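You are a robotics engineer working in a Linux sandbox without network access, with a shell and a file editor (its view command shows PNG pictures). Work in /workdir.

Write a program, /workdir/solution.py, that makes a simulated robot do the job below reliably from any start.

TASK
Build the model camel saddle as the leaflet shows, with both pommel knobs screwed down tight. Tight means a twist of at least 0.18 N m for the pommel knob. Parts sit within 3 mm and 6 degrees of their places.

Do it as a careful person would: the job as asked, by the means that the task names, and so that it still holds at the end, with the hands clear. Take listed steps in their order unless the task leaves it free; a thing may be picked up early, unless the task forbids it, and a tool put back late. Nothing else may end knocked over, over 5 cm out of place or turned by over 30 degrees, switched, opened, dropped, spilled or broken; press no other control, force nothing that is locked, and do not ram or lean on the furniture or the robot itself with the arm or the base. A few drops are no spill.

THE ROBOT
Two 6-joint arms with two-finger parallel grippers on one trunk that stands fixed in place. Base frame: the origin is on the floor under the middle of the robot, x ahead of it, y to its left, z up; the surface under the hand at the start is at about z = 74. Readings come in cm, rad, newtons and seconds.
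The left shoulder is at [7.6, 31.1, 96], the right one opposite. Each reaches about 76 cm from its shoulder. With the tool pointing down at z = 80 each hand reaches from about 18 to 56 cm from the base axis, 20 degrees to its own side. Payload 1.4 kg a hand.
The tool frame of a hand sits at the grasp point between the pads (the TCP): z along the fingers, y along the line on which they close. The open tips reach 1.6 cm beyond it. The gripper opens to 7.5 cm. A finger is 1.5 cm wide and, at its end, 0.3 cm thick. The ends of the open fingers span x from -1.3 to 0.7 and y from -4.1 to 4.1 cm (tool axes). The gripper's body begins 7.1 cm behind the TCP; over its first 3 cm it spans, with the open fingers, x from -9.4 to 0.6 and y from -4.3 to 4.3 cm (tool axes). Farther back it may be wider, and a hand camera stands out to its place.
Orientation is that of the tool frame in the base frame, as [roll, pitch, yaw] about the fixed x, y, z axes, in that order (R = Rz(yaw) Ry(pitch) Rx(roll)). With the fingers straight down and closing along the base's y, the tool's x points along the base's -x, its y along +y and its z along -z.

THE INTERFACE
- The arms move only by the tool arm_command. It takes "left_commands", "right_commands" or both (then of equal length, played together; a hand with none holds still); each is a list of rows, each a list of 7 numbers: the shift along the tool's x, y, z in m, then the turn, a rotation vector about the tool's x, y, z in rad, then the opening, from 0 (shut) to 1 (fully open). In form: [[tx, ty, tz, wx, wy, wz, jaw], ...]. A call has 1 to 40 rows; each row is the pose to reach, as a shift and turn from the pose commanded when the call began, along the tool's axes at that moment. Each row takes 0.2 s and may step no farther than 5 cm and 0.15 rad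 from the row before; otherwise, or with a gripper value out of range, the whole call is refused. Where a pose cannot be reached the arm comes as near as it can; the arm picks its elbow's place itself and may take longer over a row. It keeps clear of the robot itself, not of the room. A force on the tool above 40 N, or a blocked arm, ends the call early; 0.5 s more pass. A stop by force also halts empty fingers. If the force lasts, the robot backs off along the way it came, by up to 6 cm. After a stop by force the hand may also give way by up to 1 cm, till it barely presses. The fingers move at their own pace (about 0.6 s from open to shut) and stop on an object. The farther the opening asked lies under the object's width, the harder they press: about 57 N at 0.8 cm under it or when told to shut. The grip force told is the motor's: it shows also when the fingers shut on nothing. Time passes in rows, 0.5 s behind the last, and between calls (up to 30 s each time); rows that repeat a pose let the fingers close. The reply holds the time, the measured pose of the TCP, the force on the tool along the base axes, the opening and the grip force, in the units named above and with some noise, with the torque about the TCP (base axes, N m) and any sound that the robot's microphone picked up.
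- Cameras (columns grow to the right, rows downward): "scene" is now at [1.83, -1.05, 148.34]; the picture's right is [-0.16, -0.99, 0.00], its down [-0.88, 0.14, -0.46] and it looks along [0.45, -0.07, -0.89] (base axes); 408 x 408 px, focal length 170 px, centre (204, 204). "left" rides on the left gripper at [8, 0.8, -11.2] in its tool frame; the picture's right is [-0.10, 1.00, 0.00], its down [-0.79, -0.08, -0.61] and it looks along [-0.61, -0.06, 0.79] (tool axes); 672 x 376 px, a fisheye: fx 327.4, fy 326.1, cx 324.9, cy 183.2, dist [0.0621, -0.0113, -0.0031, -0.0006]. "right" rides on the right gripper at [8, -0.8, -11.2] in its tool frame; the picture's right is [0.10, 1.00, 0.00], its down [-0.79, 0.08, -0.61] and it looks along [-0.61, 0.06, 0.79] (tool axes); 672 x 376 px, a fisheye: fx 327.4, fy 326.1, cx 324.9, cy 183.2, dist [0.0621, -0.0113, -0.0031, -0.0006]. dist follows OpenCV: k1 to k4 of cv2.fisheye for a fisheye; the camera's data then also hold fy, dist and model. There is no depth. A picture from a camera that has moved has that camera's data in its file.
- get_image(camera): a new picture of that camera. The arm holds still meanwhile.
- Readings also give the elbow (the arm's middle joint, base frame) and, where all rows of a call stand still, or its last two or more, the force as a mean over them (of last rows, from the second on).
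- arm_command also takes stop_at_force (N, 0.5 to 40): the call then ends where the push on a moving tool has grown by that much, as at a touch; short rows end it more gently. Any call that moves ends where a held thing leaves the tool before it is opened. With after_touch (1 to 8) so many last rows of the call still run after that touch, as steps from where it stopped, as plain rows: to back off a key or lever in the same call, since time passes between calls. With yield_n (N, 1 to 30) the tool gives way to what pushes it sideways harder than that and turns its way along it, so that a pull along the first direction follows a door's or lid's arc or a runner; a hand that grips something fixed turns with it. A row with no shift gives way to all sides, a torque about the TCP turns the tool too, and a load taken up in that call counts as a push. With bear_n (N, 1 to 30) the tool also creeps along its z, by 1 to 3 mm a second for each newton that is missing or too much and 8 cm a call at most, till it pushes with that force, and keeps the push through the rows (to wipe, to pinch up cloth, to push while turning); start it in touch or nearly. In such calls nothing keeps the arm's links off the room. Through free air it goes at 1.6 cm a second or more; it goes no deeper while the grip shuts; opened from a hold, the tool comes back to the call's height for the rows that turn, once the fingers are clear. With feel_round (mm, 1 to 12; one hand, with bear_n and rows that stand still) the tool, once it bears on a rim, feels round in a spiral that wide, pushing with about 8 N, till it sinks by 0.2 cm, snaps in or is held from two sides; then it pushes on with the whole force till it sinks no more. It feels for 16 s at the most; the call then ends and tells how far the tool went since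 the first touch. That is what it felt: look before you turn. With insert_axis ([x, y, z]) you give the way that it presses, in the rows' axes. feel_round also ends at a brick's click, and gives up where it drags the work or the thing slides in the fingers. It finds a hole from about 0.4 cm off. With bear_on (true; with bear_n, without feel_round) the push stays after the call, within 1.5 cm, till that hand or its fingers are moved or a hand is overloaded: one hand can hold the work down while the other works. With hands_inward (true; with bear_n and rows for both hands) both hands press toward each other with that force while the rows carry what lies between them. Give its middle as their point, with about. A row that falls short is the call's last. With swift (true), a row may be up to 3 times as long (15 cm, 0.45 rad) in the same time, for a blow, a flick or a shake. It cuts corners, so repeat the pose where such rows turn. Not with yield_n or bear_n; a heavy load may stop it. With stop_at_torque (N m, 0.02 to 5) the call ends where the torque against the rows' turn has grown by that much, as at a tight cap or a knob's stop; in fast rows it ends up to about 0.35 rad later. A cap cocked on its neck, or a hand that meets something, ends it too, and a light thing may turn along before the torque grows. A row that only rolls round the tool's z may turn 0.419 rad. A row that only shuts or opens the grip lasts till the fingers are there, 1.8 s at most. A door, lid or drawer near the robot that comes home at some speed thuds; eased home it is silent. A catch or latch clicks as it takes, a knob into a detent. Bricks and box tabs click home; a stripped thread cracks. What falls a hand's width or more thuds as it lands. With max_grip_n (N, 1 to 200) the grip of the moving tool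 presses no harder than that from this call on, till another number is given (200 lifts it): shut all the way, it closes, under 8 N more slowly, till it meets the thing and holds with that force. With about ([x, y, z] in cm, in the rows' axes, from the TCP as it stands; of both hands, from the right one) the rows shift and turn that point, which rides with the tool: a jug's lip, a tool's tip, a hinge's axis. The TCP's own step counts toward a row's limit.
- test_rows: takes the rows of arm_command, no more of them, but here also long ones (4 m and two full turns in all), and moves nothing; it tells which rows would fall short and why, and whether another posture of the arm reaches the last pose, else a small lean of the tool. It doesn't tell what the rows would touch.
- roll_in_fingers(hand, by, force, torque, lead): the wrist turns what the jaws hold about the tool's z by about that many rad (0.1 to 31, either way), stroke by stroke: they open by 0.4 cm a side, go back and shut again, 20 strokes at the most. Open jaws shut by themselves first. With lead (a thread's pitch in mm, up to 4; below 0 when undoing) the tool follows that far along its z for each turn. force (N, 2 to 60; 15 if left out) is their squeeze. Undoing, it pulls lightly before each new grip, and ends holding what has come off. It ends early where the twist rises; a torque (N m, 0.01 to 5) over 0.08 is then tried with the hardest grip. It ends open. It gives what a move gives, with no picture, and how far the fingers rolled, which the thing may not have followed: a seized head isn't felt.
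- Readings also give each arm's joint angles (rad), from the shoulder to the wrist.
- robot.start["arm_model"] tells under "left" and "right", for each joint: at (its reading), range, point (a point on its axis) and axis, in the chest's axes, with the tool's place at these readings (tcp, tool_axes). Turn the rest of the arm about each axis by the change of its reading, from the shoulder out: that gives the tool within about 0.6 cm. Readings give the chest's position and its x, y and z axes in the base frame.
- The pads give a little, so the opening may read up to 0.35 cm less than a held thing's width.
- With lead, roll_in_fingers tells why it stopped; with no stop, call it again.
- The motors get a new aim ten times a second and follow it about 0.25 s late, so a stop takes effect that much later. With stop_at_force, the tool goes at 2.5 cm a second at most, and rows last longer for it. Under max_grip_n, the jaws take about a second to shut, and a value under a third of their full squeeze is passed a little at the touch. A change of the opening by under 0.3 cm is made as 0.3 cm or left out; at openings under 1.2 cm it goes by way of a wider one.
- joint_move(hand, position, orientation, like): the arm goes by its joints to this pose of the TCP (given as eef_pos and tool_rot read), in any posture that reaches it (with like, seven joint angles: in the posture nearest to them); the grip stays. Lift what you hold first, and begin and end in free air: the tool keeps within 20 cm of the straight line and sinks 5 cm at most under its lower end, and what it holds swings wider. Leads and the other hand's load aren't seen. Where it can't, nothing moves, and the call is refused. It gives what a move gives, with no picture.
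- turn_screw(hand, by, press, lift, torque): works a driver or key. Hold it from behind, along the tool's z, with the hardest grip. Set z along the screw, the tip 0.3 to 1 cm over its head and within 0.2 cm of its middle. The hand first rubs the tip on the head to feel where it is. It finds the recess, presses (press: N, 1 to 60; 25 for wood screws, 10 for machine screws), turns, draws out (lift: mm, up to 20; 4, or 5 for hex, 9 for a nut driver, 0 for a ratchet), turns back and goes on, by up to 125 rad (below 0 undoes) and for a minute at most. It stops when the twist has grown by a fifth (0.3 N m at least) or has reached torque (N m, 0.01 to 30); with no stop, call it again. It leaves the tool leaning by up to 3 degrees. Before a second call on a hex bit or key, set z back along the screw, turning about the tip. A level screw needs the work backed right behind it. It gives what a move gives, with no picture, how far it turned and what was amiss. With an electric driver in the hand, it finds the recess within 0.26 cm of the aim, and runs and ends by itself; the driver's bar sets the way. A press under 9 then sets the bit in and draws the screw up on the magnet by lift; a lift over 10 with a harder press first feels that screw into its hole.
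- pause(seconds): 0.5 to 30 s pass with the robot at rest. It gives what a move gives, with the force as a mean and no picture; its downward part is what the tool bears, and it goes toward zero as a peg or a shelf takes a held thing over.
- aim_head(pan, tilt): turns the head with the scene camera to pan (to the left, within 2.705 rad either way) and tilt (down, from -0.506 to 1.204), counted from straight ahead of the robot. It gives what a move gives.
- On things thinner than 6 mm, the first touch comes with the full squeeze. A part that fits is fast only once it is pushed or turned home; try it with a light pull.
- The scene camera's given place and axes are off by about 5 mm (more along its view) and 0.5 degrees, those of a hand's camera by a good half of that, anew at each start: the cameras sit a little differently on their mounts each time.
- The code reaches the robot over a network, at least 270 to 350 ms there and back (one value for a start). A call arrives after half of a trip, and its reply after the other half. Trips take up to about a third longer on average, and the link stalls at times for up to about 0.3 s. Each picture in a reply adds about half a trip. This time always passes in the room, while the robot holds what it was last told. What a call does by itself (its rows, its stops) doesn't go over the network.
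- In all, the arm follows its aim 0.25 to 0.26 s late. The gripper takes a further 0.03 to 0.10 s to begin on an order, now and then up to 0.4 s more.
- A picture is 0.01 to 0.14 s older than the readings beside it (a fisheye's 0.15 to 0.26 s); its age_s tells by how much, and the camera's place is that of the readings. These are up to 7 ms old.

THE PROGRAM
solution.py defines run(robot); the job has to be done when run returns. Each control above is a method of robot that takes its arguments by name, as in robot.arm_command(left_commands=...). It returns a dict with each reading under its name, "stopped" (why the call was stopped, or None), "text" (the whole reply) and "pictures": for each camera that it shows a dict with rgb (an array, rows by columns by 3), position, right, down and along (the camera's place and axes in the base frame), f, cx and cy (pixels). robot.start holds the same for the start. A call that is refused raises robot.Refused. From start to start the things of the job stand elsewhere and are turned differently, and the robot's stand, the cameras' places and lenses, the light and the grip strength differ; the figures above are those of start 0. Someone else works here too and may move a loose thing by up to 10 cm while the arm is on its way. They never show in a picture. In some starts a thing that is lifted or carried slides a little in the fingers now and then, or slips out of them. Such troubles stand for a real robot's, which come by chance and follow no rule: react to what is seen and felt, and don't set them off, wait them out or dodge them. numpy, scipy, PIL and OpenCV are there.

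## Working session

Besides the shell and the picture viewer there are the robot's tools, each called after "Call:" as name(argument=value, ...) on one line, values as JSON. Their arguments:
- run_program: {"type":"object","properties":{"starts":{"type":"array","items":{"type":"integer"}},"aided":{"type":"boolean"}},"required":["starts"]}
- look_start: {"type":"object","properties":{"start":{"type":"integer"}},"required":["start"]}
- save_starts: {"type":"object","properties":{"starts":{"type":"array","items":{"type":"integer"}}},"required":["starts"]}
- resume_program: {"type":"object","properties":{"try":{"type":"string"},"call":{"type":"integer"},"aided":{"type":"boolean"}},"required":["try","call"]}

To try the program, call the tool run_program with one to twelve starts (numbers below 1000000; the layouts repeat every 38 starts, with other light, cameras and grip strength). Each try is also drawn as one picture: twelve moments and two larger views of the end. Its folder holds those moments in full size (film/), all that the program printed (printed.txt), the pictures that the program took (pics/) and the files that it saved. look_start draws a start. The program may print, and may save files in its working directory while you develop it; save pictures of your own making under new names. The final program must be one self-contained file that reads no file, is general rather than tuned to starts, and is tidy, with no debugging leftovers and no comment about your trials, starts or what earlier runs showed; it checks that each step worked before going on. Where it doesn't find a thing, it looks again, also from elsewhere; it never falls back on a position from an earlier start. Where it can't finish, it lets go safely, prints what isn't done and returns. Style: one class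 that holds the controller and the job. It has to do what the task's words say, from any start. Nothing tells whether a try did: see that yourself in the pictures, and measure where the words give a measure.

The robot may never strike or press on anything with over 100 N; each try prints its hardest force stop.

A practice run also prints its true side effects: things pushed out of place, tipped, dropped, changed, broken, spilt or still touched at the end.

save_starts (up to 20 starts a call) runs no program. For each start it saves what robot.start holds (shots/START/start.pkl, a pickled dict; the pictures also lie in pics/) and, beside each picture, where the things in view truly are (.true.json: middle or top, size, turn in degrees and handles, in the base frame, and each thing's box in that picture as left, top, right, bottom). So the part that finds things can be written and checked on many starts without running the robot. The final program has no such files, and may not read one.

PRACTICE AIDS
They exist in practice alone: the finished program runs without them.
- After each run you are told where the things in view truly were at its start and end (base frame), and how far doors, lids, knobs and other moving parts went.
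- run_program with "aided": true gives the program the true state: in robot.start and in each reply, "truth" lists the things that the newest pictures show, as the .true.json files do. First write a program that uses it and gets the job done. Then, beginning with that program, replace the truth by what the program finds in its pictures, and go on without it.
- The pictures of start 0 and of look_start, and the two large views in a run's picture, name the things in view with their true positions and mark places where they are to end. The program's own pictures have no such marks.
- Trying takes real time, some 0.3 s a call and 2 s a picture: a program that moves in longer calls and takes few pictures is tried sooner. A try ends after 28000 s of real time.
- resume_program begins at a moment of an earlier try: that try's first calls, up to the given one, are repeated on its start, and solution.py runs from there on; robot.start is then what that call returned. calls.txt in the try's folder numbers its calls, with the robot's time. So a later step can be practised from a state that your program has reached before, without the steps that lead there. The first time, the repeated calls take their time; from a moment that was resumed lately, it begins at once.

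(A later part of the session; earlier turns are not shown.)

```bash
cd /workdir && sed -n 295,640p src/7_job.py
```

```text
                self.count_diamonds(view, thing)

    def count_diamonds(self, view, seat):
        """The seat's pattern repeats, so a fit may have caught on the wrong diamond: tries the next on either side."""
        span, others = freedom(0.5, 0.5, 0, 0, 0, 0.04), self.bodies([seat])
        fits = [fit_one(view, SEAT.form, seat.T @ pose([i * DIAMOND, 0, 0]), span, others) for i in (0, -1, 1)]
        best = max(fits, key=grade_of)
        if min(best.amount, fits[0].amount) > 40 and best.share > 0.55 and grade_of(best) > grade_of(fits[0]) + 0.15:
            seat.T, seat.doubt = best.poses[0], 0.5

    def look(self, arm, thing, search=0.0, strict=False):
        """Corrects the arm and the things in view by a picture, and makes sure that the thing is there.

        Unless the look is strict, a faint outline will do for that.
        """
        view = self.hand_view(arm)
        root = self.root(thing)
        self.match(view, self.standing(), search)
        if root.seen is False:
            faint, doubt, root.doubt = root.found, root.doubt, 1.0
            arm.spread[-6:, -6:] += strict * np.diag((5 * ERROR_SIGMA[-6:]) ** 2)
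            self.match(view, [root], 2.5, faint.share + faint.worst + 0.25 * (not strict))
            if root.seen is False and (strict or faint.share < 0.28):
                root.lost = ASTRAY
                raise RuntimeError(f"the {root.kind.name} is not where it was")
            root.doubt = min(root.doubt, doubt)
        if search and root.seen and self.loose(SEAT):
            for part in self.group(root)[1:]:
                self.check_seat(view, part)
        return view

    def measure_hold(self, view):
        """Measures how the load sits between the pads: as it was gripped or last found, or as it has slid since.

        A far swing is believed only where much of the load shows. An arch may also have spun about its round post.
        A round part slides straight down; little of its outline shows, so its colour counts too.
        """
        arm, sort = view.arm, view.arm.load.kind
        tool, others = self.tool(arm), self.bodies([arm.load])
        level = pose(R=ry(np.arctan2(tool[2, 0], tool[2, 2])))
        give = 0.22 if sort is SEAT else 0.05
        alike = likeness(tint_of(view, table_colour(view)), sort.hue)

        def fitted(hold, slide=give, sink=2.2 * give, sway=0.025, start=(0,) * 6):
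            turns = [0.004 + arm.lean / 30, sway * (not sort.round), 0.8 * sway if sort is ARCH else 0.006]
            span = adjoint(inv(hold) @ level) * [slide, 0.04, -sink, *turns]
            swing = np.multiply(start, abs(start[4]) > 2)
            movers = [(sort.form, tool @ hold @ twist(span @ swing), span)]
            fit = fit_edges(view, movers, 0 * span, others, (5, 3, 2), start - swing)
            fit.cost += norm(swing) * (2.5 if fit.amount > 45 else 25)
            fit.merit = grade_of(fit) + (3 * mean_within(view, alike, sort.form, fit.poses[0]) if sort.round else 0)
            return fit

        def slides(far):
            if sort.round:
                return [fitted(arm.gripped, sink=1.2, start=(0, 0, 0.25 * i, 0, 0, 0)) for i in range(1, 8)]
            sways = 1.3 * np.arange(-4, 5) if far else (0, -1.3, 1.3)
            spins = (-4.5, -3, -1.5, 1.5, 3, 4.5) if sort is ARCH else ()
            starts = chain(product((0, -1.3, 1.3), [0], (0, 0.8, 1.7, 2.7), [0], sways, [0]),
                           product([0], [0], (0, 0.8), [0], (0, -1.3, 1.3), spins))
            return [fitted(arm.taken, 0.25, 0.6, 0.055, start) for start in starts]

        if arm.width < sort.width - 0.6:
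            raise RuntimeError(f"the {sort.name} has slipped out")
        unmoved, fit = fitted(arm.gripped), fitted(arm.taken)
        if unmoved.merit > fit.merit - 0.05 and grade_of(unmoved) > 1.0:
            fit, arm.taken = unmoved, arm.gripped
        if sort.round or grade_of(fit) < max(arm.grade - 0.15, 0.85):
            slid = max(slides(grade_of(fit) < max(arm.grade - 0.35, 0.85)), key=lambda option: option.merit)
            if slid.merit > fit.merit + 0.15 + 3 / (fit.amount + 1):
                fit, arm.taken = slid, inv(tool) @ slid.poses[0]
        self.last_fit = fit
        if fit.share > 0.3:
            arm.hold, arm.grade = inv(tool) @ fit.poses[0], grade_of(fit)

    # ------------------------------------------------------------ finding

    def spot(self, view, thing, radius):
        """Looks for a thing in a picture, within the radius of its last place."""
        members = self.group(thing)
        spots = spots_on(self.table, 0.8 if thing.kind.round else 1.5)
        spots = spots[norm(spots - thing.T[:3, 3], axis=1) < radius]
        if thing.kind.round:
            spots = spots[in_picture(view, spots + 1.5 * UP, 1.7, SIGHT + 4)]
        others = self.bodies([*members, thing.home])
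        T, grade = find(view, [(part.kind, inv(thing.T) @ part.T) for part in members], spots, others)
        for rest in falls_of(thing):
            place, merit = find(view, [(thing.kind, rest)], spots, others)
            if merit > grade:
                T, grade = place @ rest, merit
        if grade and thing.kind.round:
            rival = KNOB if thing.kind is COLLAR else COLLAR
            nearby = table_grid(0.5, *(T[:2, 3:] + [-1.5, 1.6]))
            grade -= find(view, [(rival, np.eye(4))], nearby, others)[1]
        if grade > 0.1:
            self.shift(thing, T)
            if thing.kind is SEAT:
                self.count_diamonds(view, thing)
            thing.lost, thing.doubt = 0.0, 1.0

    def spot_seated(self, view, thing):
        """Looks for a part that may have fallen in its slots in the saddle and in its place in the rack."""
        span, others = freedom(0.1, 0.1, 0.1, 0.01, 0.01, 0.01), self.bodies([thing])
        for base, local in [(thing.home, thing.local)] + [(self.frame, slot) for slot in self.free_slots(thing.kind)]:
            if thing.lost and base and not base.lost:
                fit = fit_one(view, thing.kind.form, base.T @ local, span, others)
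                if fit.amount > (15 if thing.kind.round else 30) and fit.share > 0.55 and fit.worst > 0.45:
                    thing.T, thing.base, thing.local, thing.lost = base.T @ local, base, local, 0.0

    def check_rest(self, view, thing):
        """Makes sure from near by that a fallen part stands or lies as it seemed to from afar."""
        before = thing.T
        self.spot(view, thing, 4)
        if thing.T[:3, 2] @ before[:3, 2] < 0.96:
            raise RuntimeError(f"the {thing.kind.name} does not lie as it seemed to")
        thing.T = before

    def vantages(self, arm):
        """Free poses of the empty hand, high over the table, at random: (joints, the view from there)."""
        hand, cloud = self.hand(arm), self.cloud()
        arm.lens.blind = hidden_by_hand(arm.lens, arm.mount, 0)
        for swing, out, pitch, yaw in self.random.uniform([-1.1, 18, -0.25, -0.6], [0.5, 48, 0.6, 0.6], (150, 4)):
            R = rz(swing * arm.side)
            tool = pose(shoulder_of(arm.side) + R @ [out, 0, 1], R @ rz(yaw) @ ry(-pitch) @ DOWN)
            joints = self.joints(arm, tool)
            if slack(joints) > 0.1 and self.room(arm, joints, hand, cloud, 5)[1] >= 5:
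                yield joints, Record(**{**vars(arm.lens), "T": tool @ arm.mount, "table": self.table})

    def in_sight(self, view, points):
        """Which of the points the view shows well and from aslant, together with what is round them."""
        eye = view.T[:3, 3]
        seen = in_picture(view, points, 2.8, SIGHT) & (unit(eye - points)[:, 2] < 0.94)
        seen[seen] = first_hit(eye, points[seen], [(Record(solids=[form.hull]), T) for form, T in self.bodies()]) > 1
        return seen

    def overview(self, arms, points):
        """A picture from the hand that can see most of the points, or None if none can see any."""
        options = [(self.in_sight(view, points).sum(), arm, joints)
                   for arm in arms for joints, view in self.vantages(arm)]
        count, arm, joints = max(options, key=lambda option: option[0], default=(0, None, None))
        if not count:
            return None
        self.park(self.arms[arm.side > 0])
        self.set_jaw(arm, 0)
        self.travel(arm, joints)
        view = self.hand_view(arm)
        self.match(view, self.standing(), 6)
        return view

    def calibrate(self, arm):
        """Finds how the camera sits on the hand, by the fingers' outline against the table; then the arm's errors."""
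        outline = np.vstack([apply(inv(arm.mount) @ T, FINGER.P[FINGER.length > 0][::9]) for T in finger_poses(6)])

        def bare(view):
            points = apply(view.T, outline)
            return np.mean(over_table(view, points, 3) & np.isinf(first_hit(view.T[:3, 3], points, self.bodies())))

        self.park(self.arms[arm.side > 0])
        self.travel(arm, max(self.vantages(arm), key=lambda vantage: bare(vantage[1]))[0])
        mount, span = arm.mount, freedom(0.2, 0.2, 0.37, 0.004, 0.004, 0.004)
        for width, searches in ((FULL_OPENING, (12, 24, 40)), (4.5, (8,))):
            self.set_jaw(arm, width)
            view = self.picture(arm.name)
            view.T = mount
            fingers = [(FINGER, T, 0 * span) for T in finger_poses(arm.width)]
            fit = max((fit_edges(view, fingers, span, reaches=(reach, reach // 2, 4, 2)) for reach in searches),
                      key=grade_of)
            self.last_fit = fit
            if fit.worst < 0.45:
                raise RuntimeError("the fingers are not seen well")
            mount, span = fit.camera, span @ np.linalg.cholesky(fit.spread)
        arm.mount = mount
        marks = [apply(thing.T, ring(3, 8, sides=5)) for thing in self.standing() if not thing.kind.round]
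        if not (marks and self.overview([arm], np.vstack(marks)) and any(thing.seen for thing in self.standing())):
            raise RuntimeError("the hand's camera does not find the things that the head's has seen")
        arm.calibrated = True

    def views(self):
        """Ever more pictures to search: from the hands as they are, from the head, from the hands moved about."""
        for arm in self.arms:
            if arm.calibrated and not self.parked(arm):
                view = self.hand_view(arm)
                self.match(view, self.standing(), 2.5)
                yield view
        for pan, tilt in ((0, 0.95), (0.4, 1.0), (-0.4, 0.85)):
            if any(thing.lost and not thing.kind.falls for thing in self.things):
                for arm in self.arms:
                    self.park(arm)
                view = self.scene_view(pan, tilt)
                self.table = self.table or find_table(view)
                yield view
        for arm in self.arms:
            if not arm.calibrated:
                self.calibrate(arm)
        unseen = spots_on(self.table, 3) + 1.5 * UP
        while True:
            near = [norm(unseen - thing.T[:3, 3], axis=1) < thing.lost for thing in self.missing()]
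            unseen = unseen[np.any(near, 0)]
            view = self.overview([arm for arm in self.arms if not arm.load], unseen)
            if not view:
                return
            seen = self.in_sight(view, unseen)
            yield view
            if not seen.any():
                return
            unseen = unseen[~seen]

    def missing(self):
        return [thing for thing in self.things if thing.lost and thing.kind is not LEAFLET]

    def survey(self):
        """Finds all things whose place is not known.

        Where that fails, the next search takes in the whole table and also makes sure of the small things found so far.
        """
        for thing in self.missing():
            thing.searches += 1
        for view in self.views():
            for thing in self.things:
                if thing.lost and view.arm and thing.searches > 2:
                    self.spot_seated(view, thing)
                if thing.lost and (view.arm or not thing.kind.falls):
                    self.spot(view, thing, thing.lost)
            if not self.missing():
                return
        missing = self.missing()
        if any(np.isinf(thing.lost) and thing.kind.round for thing in missing):
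            for thing in self.standing():
                thing.lost = 3.0 * thing.kind.round
        for thing in missing:
            thing.lost = np.inf
        raise RuntimeError("not found: " + ", ".join(thing.kind.name for thing in missing))

    # ------------------------------------------------------------ planning

    def reach_cost(self, arm, tools, rise, least=MIN_SLACK):
        """For tool poses with a straight way up by `rise`: 0 with joints to spare, infinite out of reach."""
        low, high = (self.as_read(arm, raised(tools, height), 1) for height in (-0.3, rise))
        joints = joints_of(arm.side, high)
        spare = np.minimum(slack(joints), slack(joints_of(arm.side, low)))
        x, z = (low[..., axis, :3] @ HAND_MARKS.T + low[..., axis, 3:] for axis in (0, 2))
        spare *= np.maximum(x - BEAM_FRONT, z - BEAM_TOP).min(-1) > 0.85
        costs = 20 * np.maximum(0.33 - spare, 0) ** 2 + 30 * np.maximum(0.12 - spare, 0) + 0.1 * np.abs(joints[..., 5])
        behind_beam = (x[..., 0] < BEAM_FRONT - 2) & (low[..., 2, 3] < BEAM_TOP)
        return np.where(spare > least / (1 + self.strain), costs + behind_beam, np.inf)

    def best_turn(self, arm, sort, tools, costs, rise, cloud, limit=np.inf, least=MIN_ROOM):
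        """Adds the cost of narrow room to that of the tool poses: (the lowest cost under the limit, its index)."""
        best, least = (np.inf, None), least - 0.2 * self.strain
        for i in np.argsort(costs):
            room, cost = 1.5, costs[i]
            for height in np.linspace(0, rise, int(rise / 2) + 2):
                if cost < limit:
                    tool = raised(tools[i], height)
                    room = clearance(links_of(arm.side, joints_of(arm.side, tool))[0], tool, sort.hand, cloud, room)
                    cost = costs[i] + (1.5 - room) ** 2 + 8 * max(0.55 - room, 0) if room > least else np.inf
            if cost < limit:
                best, limit = (cost, i), cost
        return best

    def reach_costs(self, arm, sort, source, target, turns=slice(None)):
        """For one or many poses, by grasp: its own cost, and by turn those of taking and of giving."""
        fitting = any(np.allclose(target[..., 2, 3] - TABLE, slot[2, 3], atol=0.1) for slot in sort.slots)
        costs = self.turning_cost(arm, target)[..., None] if fitting and sort is KNOB else sort.costs
        rise = sort.rise if fitting else 2.5
        chosen = slice(costs.shape[-1]), turns
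        takes = source[..., None, None, :, :] @ sort.takes[chosen]
        first = self.reach_cost(arm, takes, PICK_RISE)
        first[np.abs(takes[..., 2, 1]) > (0.15 if sort.round else 0.42)] = np.inf
        second = self.reach_cost(arm, target[..., None, None, :, :] @ sort.gives[chosen], rise)
        if fitting:
            second += sort.awkward[chosen]
        return Record(own=costs, first=first, second=second, rise=rise, least=costs + first.min(-1) + second.min(-1))

    def rough_cost(self, sort, source, target):
        """By reach alone, for one or many poses: how hard it is to take a thing from source to target."""
        turns = slice(None, None, 2 if sort.round else 1)
        return np.min([self.reach_costs(arm, sort, source, target, turns).least.min(-1) for arm in self.arms], 0)

    def plan(self, thing, source, target):
        """The best arm and grasp to take a thing from source to target; NO_PLAN if there is none."""
        sort, cloud = thing.kind, self.cloud(self.group(thing))
        here, there = (cloud[norm(cloud[:, :2] - T[:2, 3], axis=1) < 38] for T in (source, target))
        best = NO_PLAN
        for arm in self.arms:
            reach = self.reach_costs(arm, sort, source, target)
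            chance = self.random.random(len(reach.own)) * max(self.troubles - 1, 0)
            for i in () if arm.load else np.argsort(reach.least + chance):
                takes, gives, cost = sort.takes[i], sort.gives[i], reach.own[i] + chance[i]
                if reach.least[i] + chance[i] >= best.cost:
                    break
                first, j = self.best_turn(arm, sort, source @ takes, reach.first[i], PICK_RISE, here, best.cost - cost)
                if j is not None:
                    cost += first
                    limit = best.cost - cost
                    second, k = self.best_turn(arm, sort, target @ gives, reach.second[i], reach.rise, there, limit)
                    if k is not None:
                        best = Record(cost=cost + second, arm=arm, thing=thing, take=takes[j], hold=gives[j],
                                      target=target @ gives[k] @ inv(gives[j]))
        return best

    def routes(self, start, goal, count):
        """Corner lists from start to goal: the straight way, then ever longer detours, mostly upward."""
        routes = []
        for size in np.linspace(0.1, 1, count):
            corners = [end + size * (self.random.normal(0, 0.22, 6) + [0, -0.6 * self.random.random(), 0, 0, 0, 0])
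                       for end in (start, goal)]
            if self.random.random() < 0.4:
                corners = [np.mean(corners, 0)]
            routes.append([start, *np.clip(corners, LOWEST + [0.1, 0.1, 0.5, 0.1, 0.1, 0.1], HIGHEST - 0.1), goal])
        routes.sort(key=lambda route: norm(np.diff(route, axis=0) * [2, 2, 2, 1, 1, 0.5], axis=1).sum())
        return [[start, goal]] + routes

    def room(self, arm, joints, hand, cloud, enough):
        """The tool's place at these readings, and the arm's distance from the cloud."""
        links, R = links_of(arm.side, joints)
        read = pose(links[2] + R @ HAND, R)
        tool = read @ self.error_at(arm, read)
        return tool[:3, 3], clearance(links, tool, hand, cloud, enough)

    def room_now(self, arm):
        return self.room(arm, self.joints(arm), self.hand(arm), self.cloud([arm.load]), 5)[1]

    def travel(self, arm, goal):
        """Takes the arm to the joint angles by a way that keeps clear of everything known."""
        other = self.arms[arm.side > 0]
        start, hand = self.joints(arm), self.hand(arm)
        cloud = np.vstack([self.cloud([arm.load]), arm_cloud(other.side, self.joints(other), self.hand(other))])
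        ends = [self.room(arm, joints, hand, cloud, 5) for joints in (start, goal)]
        if ends[1][1] < 0 or slack(goal) < 0:
            raise RuntimeError("the hand's goal is blocked or out of reach")

        def free(joints, margin):
            place, room = self.room(arm, joints, hand, cloud, margin)
            return room >= min(margin, *(least - 0.2 + 0.05 * margin * norm(place - end) for end, least in ends))

        for margin, count in ((5, 100), (2.5, 100), (1.2, 600)):
            for corners in self.routes(start, goal, count):
                if all(free(joints, margin) for joints in corners[1:-1]):
                    samples = self.random.permutation(joint_path(arm.side, corners, 1.5, 0.1))
                    if all(free(joints, margin) for joints in samples):
                        return self.send(arm, joint_path(arm.side, corners, 3, 0.1) + [goal, goal])
        raise RuntimeError("there is no free way for the arm")

    def parked(self, arm):
        return norm(self.joints(arm) - PARKED * [arm.side, 1, 1, 1, 1, 1]) < 0.2
```

```bash
cd /workdir && sed -n 640,1000p src/7_job.py
```

```text
        return norm(self.joints(arm) - PARKED * [arm.side, 1, 1, 1, 1, 1]) < 0.2

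    def park(self, arm):
        if not self.parked(arm):
            self.travel(arm, PARKED * [arm.side, 1, 1, 1, 1, 1])

    def stand_for(self, arm, thing, goal):
        """Joint angles near the tool pose `goal` at which the hand is clear of all and sees the thing well."""
        hand, cloud = self.hand(arm), self.cloud([arm.load])
        marks = np.vstack([apply(part.T, part.kind.form.cloud) for part in self.group(self.root(thing))])
        marks = self.random.choice(marks, 150) + self.random.normal(0, 0.5, (150, 3))
        enough = 1.0 if self.root(thing).kind.round else 0.5
        arm.lens.blind = hidden_by_hand(arm.lens, arm.mount, arm.width)
        axes, stands = rz(heading(goal)), []
        for back, aside, up in product((-3, 0, 3, 6, 9), (-7, 0, 7), (0, 2, 4, 6)):
            tool = pose(axes @ [back, aside, up]) @ goal
            joints, camera = self.joints(arm, tool), tool @ arm.mount
            if slack(joints) > 0.03:
                screens = [(BEAM_SHADE, np.eye(4))] + [(form, tool @ T) for form, T in self.held(arm)]
                shown = usable(arm.lens, project(arm.lens, apply(inv(camera), marks)))
                shown &= (first_hit(camera[:3, 3], marks, screens) > 1) & (unit(camera[:3, 3] - marks)[:, 2] < 0.975)
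                merit = self.room(arm, joints, hand, cloud, 4)[1] + 2.5 * min(shown.mean() / enough, 1)
                stands.append((merit + 0.1 * up - 0.12 * abs(back - 3) - 0.07 * abs(aside), joints))
        if not stands:
            raise RuntimeError(f"the {thing.kind.name} is out of reach")
        return max(stands, key=lambda stand: stand[0])[1]

    def approach(self, arm, thing, goal):
        """Brings the hand to goal(), near the thing, after a look at it from a safe distance."""
        self.park(self.arms[arm.side > 0])
        self.travel(arm, self.stand_for(arm, thing, goal()))
        for other in self.standing():
            other.doubt = max(other.doubt, 0.3)
        view = self.look(arm, thing, 2.5, strict=True)
        seen = self.root(thing).seen
        for other in self.standing():
            if other.seen is False:
                self.spot(view, other, ASTRAY)
        if arm.load:
            self.measure_hold(view)
        if falls_of(thing):
            self.check_rest(view, thing)
        self.travel(arm, self.joints(arm, goal()))
        return self.look(arm, thing, 1.5, strict=not seen)

    # ------------------------------------------------------------ handling

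    def come_down(self, arm, thing, goal, heights, within, lever=0.0):
        """Goes down by steps over goal(), which follows the thing as it is seen.

        Joints that keep their direction lag steadily, so each step makes up for the miss of the last.
        At the end the point `lever` under the tool is within about the given distance of its line.
        Tells whether the way down was free.
        """
        for i, height in enumerate([*heights, *[heights[-1]] * 6]):
            self.glide(arm, raised(goal(), height), 0.5)
            if (self.tool(arm) - goal())[2, 3] > height + 0.8:
                return False
            view = self.look(arm, thing)
            if arm.load and i < len(heights):
                self.measure_hold(view)
            point = goal()[:3, 3] + (height - lever) * UP
            miss = apply(self.tool(arm) @ inv(raised(goal(), height)), point) - point
            more = i + 1 - len(heights)
            if more >= 0 and norm(miss * [1, 1, 0.4]) + 4 * gap(self.tool(arm), goal())[1] < within + 0.02 * more:
                break
        return True

    def reach_round(self, arm, thing, take):
        """Brings the open fingers round a thing, with the tool at `take` in its axes."""
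        self.set_jaw(arm, thing.kind.opening)
        self.approach(arm, thing, lambda: raised(thing.T @ take, PICK_RISE))
        if not self.come_down(arm, thing, lambda: thing.T @ take, (PICK_RISE - 0.7, 1.2, 0.4, 0), 0.15):
            raise RuntimeError(f"the fingers do not get down round the {thing.kind.name}")

    def shut_on(self, arm, thing, lean=0.0):
        """Fingers that lean to the thing press gently, so that they do not tip what it stands in."""
        self.set_jaw(arm, 0, GENTLE if lean else FIRM)
        if not -0.4 < arm.width - thing.kind.width < 0.4 + 2 * lean:
            thing.misses += 1
            if thing.base is self.frame and thing.misses > 1:
                self.note_fall(thing)
            elif thing is not arm.load:
                self.root(thing).lost = ASTRAY
            raise RuntimeError(f"the fingers missed the {thing.kind.name}")
        thing.misses = 0

    def pick(self, plan, slot=None, errand=None):
        """Lifts a thing, which is then to be fitted in the slot, or to be stood at the pose `errand`."""
        arm, thing, lean = plan.arm, plan.thing, round(gap(plan.take, plan.hold)[1], 2)
        self.reach_round(arm, thing, plan.take)
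        self.shut_on(arm, thing, lean)
        slip = untwist(inv(plan.take) @ inv(thing.T) @ self.tool(arm)) * [1, 0, 1, 0, 1, thing.kind is ARCH]
        thing.home = thing.base or thing.home
        arm.load, arm.slot, arm.errand, thing.base = thing, slot, errand, None
        arm.hold = arm.taken = arm.gripped = inv(plan.hold @ twist(slip))
        arm.grade, arm.lean, arm.setbacks = 1.6, lean, 0
        self.move(arm, raised(self.tool(arm), PICK_RISE), 0.7)
        if lean:
            self.shut_on(arm, thing)
        self.measure_hold(self.hand_view(arm))

    def let_go(self, arm, T, base=None, rise=PICK_RISE):
        """Leaves the load at the pose T, in its base or else on the table."""
        thing = arm.load
        self.shift(thing, T)
        arm.load, thing.base, thing.home, thing.doubt = None, base, None, 0.6
        self.set_jaw(arm, thing.kind.opening)
        self.move(arm, raised(self.tool(arm), rise))

    def set_down(self, arm, target):
        """Stands the load on the table."""
        thing = arm.load
        self.travel(arm, self.joints(arm, raised(target @ inv(arm.hold), 2.5)))
        view = self.hand_view(arm)
        self.match(view, self.standing(), 1.5)
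        self.measure_hold(view)
        if depth_in(thing.kind.form.hull, apply(inv(target), self.cloud([thing]))).max() > -0.8:
            arm.setbacks += 1
            raise RuntimeError(f"the place for the {thing.kind.name} is taken")
        self.move(arm, raised(target @ inv(arm.hold), 0.8))
        self.glide(arm, raised(target @ inv(arm.hold), -0.4), 0.25, touch=True)
        self.let_go(arm, target)
        self.look(arm, thing, 1.5)

    def insert(self, arm, base, local):
        """Fits the load at the pose `local` in the axes of `base`."""
        thing, sort, root = arm.load, arm.load.kind, self.root(base)
        aside = np.zeros(3)

        def goal():
            return base.T @ local @ pose(aside) @ inv(arm.hold)

        def lower(height, step):
            """Goes down and tells how high above their places the load's corners have stayed."""
            self.glide(arm, raised(goal(), height), step, touch=True)
            self.measure_hold(self.look(arm, base))
            return apply(self.tool(arm) @ arm.hold - base.T @ local, sort.form.hull.corners)[:, 2]

        def enters():
            if sort is KNOB:
                self.glide(arm, raised(goal(), THREAD - 0.4), 0.15, touch=True)
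                return (self.tool(arm) - goal())[2, 3] < THREAD + 0.3 or self.thread_holds(arm, base)
            proud = lower(sort.entry - 1.3, 0.2) - sort.entry
            return proud.mean() < -0.6 and proud.max() < -0.25 and any(lower(-0.6, 0.3).mean() < 0.45 for _ in range(2))

        def sticks():
            """Rises for a new try. If the base comes along, the load is in it after all, and both are put back."""
            low = self.tool(arm)
            self.move(arm, raised(low, sort.rise + (goal() - low)[2, 3]), 0.7)
            self.match(self.hand_view(arm), [root], 1.5)
            stuck = root.seen is False and root.found.share < 0.22
            if stuck:
                self.glide(arm, raised(low, -0.5), 0.4, touch=True)
            return stuck

        if sort is KNOB:
            local = local @ pose(R=rz(self.widest_sweep(arm, goal())))
        heights = sort.entry + np.array([1.8, 1.1, 0.65, 0.3])
        for aside in TRIES:
            self.measure_hold(self.approach(arm, base, lambda: raised(goal(), sort.rise)))
            if self.come_down(arm, base, goal, heights, 0.13, inv(arm.hold)[2, 3]) and enters() or sticks():
                break
        else:
            arm.setbacks += 2
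            raise RuntimeError(f"the {sort.name} does not go in")
        if sort is KNOB:
            arm.load, thing.base, thing.T = None, self.frame, raised(base.T @ local, THREAD)
            return self.screw(arm, thing, inv(arm.hold))
        thing.local = local
        self.let_go(arm, base.T @ local, root, PICK_RISE + 1)
        self.check_seat(self.look(arm, base), thing)

    def check_seat(self, view, thing):
        """A part that stands proud of its seat counts as loose again, one that does not show there as fallen."""
        span = freedom(0.03, 0.03, 0.5, 0, 0, 0)
        fit = fit_one(view, thing.kind.form, thing.T, span, self.bodies([thing]), (12, 6, 3, 2))
        self.last_fit = fit
        if fit.amount < (15 if thing.kind.round else 40):
            return
        if fit.share > 0.4 and (fit.poses[0] - thing.T)[2, 3] > 0.45:
            thing.T, thing.base = fit.poses[0], None
            raise RuntimeError(f"the {thing.kind.name} is not seated")
        if fit.share < 0.3:
            self.note_fall(thing)
            raise RuntimeError(f"the {thing.kind.name} is not in its place")

    def post_under(self, T):
        arches = [part for part in self.group(self.frame) if part.kind is ARCH]
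        return min(arches, key=lambda arch: norm((arch.T - T)[:2, 3]))

    def reach_with_load(self, arm, target, rise):
        """The load's pose for the best way to bring it, as it is held, to the target; None if there is no way."""
        sort = arm.load.kind
        cloud = self.cloud([arm.load])
        tools = target @ sort.turns @ inv(arm.taken)
        give = self.best_turn(arm, sort, tools, self.reach_cost(arm, tools, rise, 0.02), rise, cloud, least=0.0)[1]
        return None if give is None else target @ sort.turns[give]

    def deliver(self, arm):
        """Fits the load in its slot, or else in the other. Where that is not wanted or not possible, puts it away."""
        sort = arm.load.kind
        wanted = arm.errand is None and sort is self.next_step()
        slots = sorted(self.free_slots(sort), key=lambda slot: slot is not arm.slot) if wanted else []
        if sort is KNOB:
            slots = [slot for slot in slots if self.sweeps(arm, self.frame.T @ slot @ UPRIGHT)[1].max() > 0.7]
        options = (self.reach_with_load(arm, self.frame.T @ slot, sort.rise) for slot in slots)
        target = next((target for target in options if target is not None), None)
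        if target is None or arm.setbacks > 2:
            self.troubles += arm.errand is None
            return self.put_away(arm)
        base = self.post_under(target) if sort.round else self.frame
        local = inv(base.T) @ target
        if sort.round:
            local = pose(local[2, 3] * UP, rz(heading(local)))
        self.insert(arm, base, local)

    def free_spots(self, thing, near, room=4.0):
        """Poses on the table with room round the thing, those nearest to a point first."""
        cloud, hull = self.cloud(self.group(thing)), thing.kind.form.hull
        if self.site is not None and thing is not self.frame:
            cloud = np.vstack([cloud, apply(self.site, FRAME.form.cloud)])
        spots = [pose(spot, rz(angle)) for spot in table_grid(4, (24, 54), (-44, 45))
                 for angle in ((0,) if thing.kind.round else rad([0, 45, 90, 135]))]
        for spot in sorted(spots, key=lambda T: norm(T[:3, 3] - near)):
            on_table = depth_in(self.table, apply(spot, hull.corners)).min() > 2
            if on_table and depth_in(hull, apply(inv(spot), cloud)).max() < -room:
                yield spot

    def put_away(self, arm):
        """Puts the load back in its rack, or stands it on the table: where its errand says, or in easy reach."""
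        thing = arm.load
        if thing.home and arm.errand is None:
            rack, local = thing.home, thing.local
            target = self.reach_with_load(arm, rack.T @ local, PICK_RISE)
            return self.insert(arm, rack, local if target is None else inv(rack.T) @ target)
        wanted = [] if arm.errand is None or arm.setbacks > 1 else [arm.errand]
        near = [38, 16 * arm.side, TABLE] if arm.errand is None else arm.errand[:3, 3]
        for spot in chain(wanted, self.free_spots(thing, near), self.free_spots(thing, near, 1.5)):
            target = self.reach_with_load(arm, spot, 2.5)
            if target is not None:
                return self.set_down(arm, target)
        raise RuntimeError(f"there is no room to put the {thing.kind.name} down")

    def lay_down(self, arm):
        """The last resort for a load: lowers it onto whatever is under it and lets go."""
        for _ in range(8):
            self.glide(arm, raised(self.tool(arm), min(0.3 - self.room_now(arm), 0)), 0.7, touch=True)
        self.let_go(arm, self.tool(arm) @ arm.hold)

    # ------------------------------------------------------------ screwing

    def sweeps(self, arm, T):
        """For turns of the tool from T about the upright through it: how far it could then go on clockwise."""
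        turns = (0.5 - np.arange(64) * np.pi / 32) % (2 * np.pi) - 0.5
        place = [*T[:2, 3], TABLE + KNOB_SEAT + UPRIGHT[2, 3]]
        tools = pose(place) @ poses_of(0, turns[:, None] * UP) @ pose(R=T[:3, :3])
        cloud = self.cloud([arm.load, *self.group(self.frame)])
        joints = self.joints(arm, tools)
        free = np.isfinite(self.reach_cost(arm, tools, KNOB.rise, MIN_SLACK / 2))
        free &= slack(joints) > MIN_SLACK / (1 + self.strain)
        free[free] = [self.room(arm, angles, KNOB.hand, cloud, 2)[1] > 1 for angles in joints[free]]
        return turns, np.array([np.argmin(np.roll(free, -i)) - 1 for i in range(64)]) * np.pi / 32

    def widest_sweep(self, arm, T, within=np.inf):
        """The turn from T to the start of the longest stroke that ends within the given angle of T."""
        turns, lengths = self.sweeps(arm, T)
        lengths[turns > lengths + within] = 0
        if lengths.max() < 0.6:
            raise RuntimeError("the hand has no room to turn the knob")
        return turns[lengths.argmax()]

    def thread_holds(self, arm, post):
        """Tells by a light, short pull whether the knob has taken the thread: post and collar then come along."""
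        before = self.tool(arm)
        for height in (0.8, 1.1):
            if (self.tool(arm) - before)[2, 3] < 0.55:
                self.glide(arm, raised(before, height), 0.2, touch=True)
        view, rise = self.hand_view(arm), (self.tool(arm) - before)[2, 3]
        parts = [part for part in self.group(self.frame) if norm((part.T - post.T)[:2, 3]) < 2]
        span = freedom(0.05, 0.05, 0.1, 0, 0, 0)

        def fitted(height):
            movers = [(part.kind.form, raised(part.T, height), adjoint(inv(part.T) @ post.T) @ span) for part in parts]
            return fit_edges(view, movers, 0 * span, self.bodies(parts), (4, 3, 2))

        stayed, lifted = fitted(0), fitted(rise)
        self.last_fit = (stayed, lifted, rise)
        holds = lifted.share > stayed.share + 0.03
        if holds:
            self.glide(arm, raised(before, -0.3), 0.2, touch=True)
        return holds

    def turning_cost(self, arm, T):
        """For one or many poses of a knob on its stud: how short the strokes there would be."""
        free = np.isfinite(self.reach_cost(arm, T[..., None, :, :] @ KNOB.gives[0], PICK_RISE)).sum(-1)
        return np.where(free >= 5 - self.strain, 0.25 * (10 - free) + np.maximum(6 - free, 0), np.inf)

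    def stroke(self, arm, start, axis, idle, careful):
        """Turns the gripped knob clockwise about the point `axis` till it is tight or the wrist can go no farther.

        The hand presses down, so that the frame does not turn along. `idle` collects the torques of the free thread.
        Returns the angle turned and the twist reached.
        """
        length = self.sweeps(arm, start)[1][0]
        angle = torque = force = press = 0.0
        while angle < length and torque < TIGHT:
            if careful or torque > 0.08:
                step, press = 0.1, np.clip(press + 0.4 * (force < HOLD_DOWN), 1.8, 3.4)
            else:
                step, press = 0.4, 0.8
            angles = np.minimum(angle + step * np.array([0, 0.2, 0.4, 0.6, 0.8, 1, 1, 1]), length)
            path = pose(axis - press * UP) @ poses_of(0, -angles[:, None] * UP) @ pose(-axis) @ start
            reply = self.send(arm, self.joints(arm, path), touch=True)
            force, readings = reply[arm.name + "_contact_force"][2], [reply[arm.name + "_torque"][2]]
            usual = np.median(idle[:60])
            if readings[0] - usual > 0.05:
                readings += [self.robot.pause(seconds=0.5)[arm.name + "_torque"][2] for _ in range(3)]
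            angle, torque = angles[-1], np.mean(readings) - usual
            careful &= angle < 0.5
            idle.append(readings[0])
        return angle, torque

    def screw(self, arm, knob, take):
        """Screws down the knob, gripped with the tool at `take`, till a fresh grip finds it tight at once."""
        idle, total, torque = [0.0, 0.03, 0.06], 0.0, 0.0
        while total < 2 * THREAD / LEAD * 2 * np.pi:
            was_tight = torque >= TIGHT
            angle, torque = self.stroke(arm, knob.T @ take, knob.T[:3, 3], idle, torque > 0.08)
            total += max(angle, 0.5)
            knob.T[2, 3] = max(knob.T[2, 3] - angle * LEAD / (2 * np.pi), self.frame.T[2, 3] + KNOB_SEAT)
            knob.tight = was_tight and torque >= TIGHT and angle < 0.45
            self.glide(arm, raised(self.tool(arm), -0.1), touch=True)
            self.set_jaw(arm, KNOB.opening)
            if knob.tight:
                return self.move(arm, raised(self.tool(arm), PICK_RISE))
            take = pose(R=rz(heading(inv(knob.T) @ self.tool(arm) @ pose(R=DOWN)))) @ UPRIGHT
            back = self.widest_sweep(arm, knob.T @ take, 0.5)
            turns = np.linspace(0, back, int(abs(back) / 0.09) + 2)
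            self.send(arm, self.joints(arm, knob.T @ poses_of(0, turns[:, None] * UP) @ take))
            take = pose(R=rz(back)) @ take
            self.look(arm, knob, 1.0)
            self.come_down(arm, knob, lambda: knob.T @ take, (0,), 0.15)
            self.shut_on(arm, knob)
        raise RuntimeError("the knob does not get tight")

    def screw_on(self, knob):
        """Takes up the work on a knob that is on its stud but not yet tight."""
        take = UPRIGHT
        arm = max(self.arms, key=lambda arm: self.sweeps(arm, knob.T @ take)[1].max())
        take = pose(R=rz(self.widest_sweep(arm, knob.T @ take))) @ take
        self.reach_round(arm, knob, take)
        self.shut_on(arm, knob)
        self.screw(arm, knob, take)

    # ------------------------------------------------------------ the frame's place

    def free_slots(self, sort):
        taken = [thing.T for thing in self.group(self.frame) if thing.kind is sort]
        return [slot for slot in sort.slots if all(norm((self.frame.T @ slot - T)[:3, 3]) > 3 for T in taken)]
```

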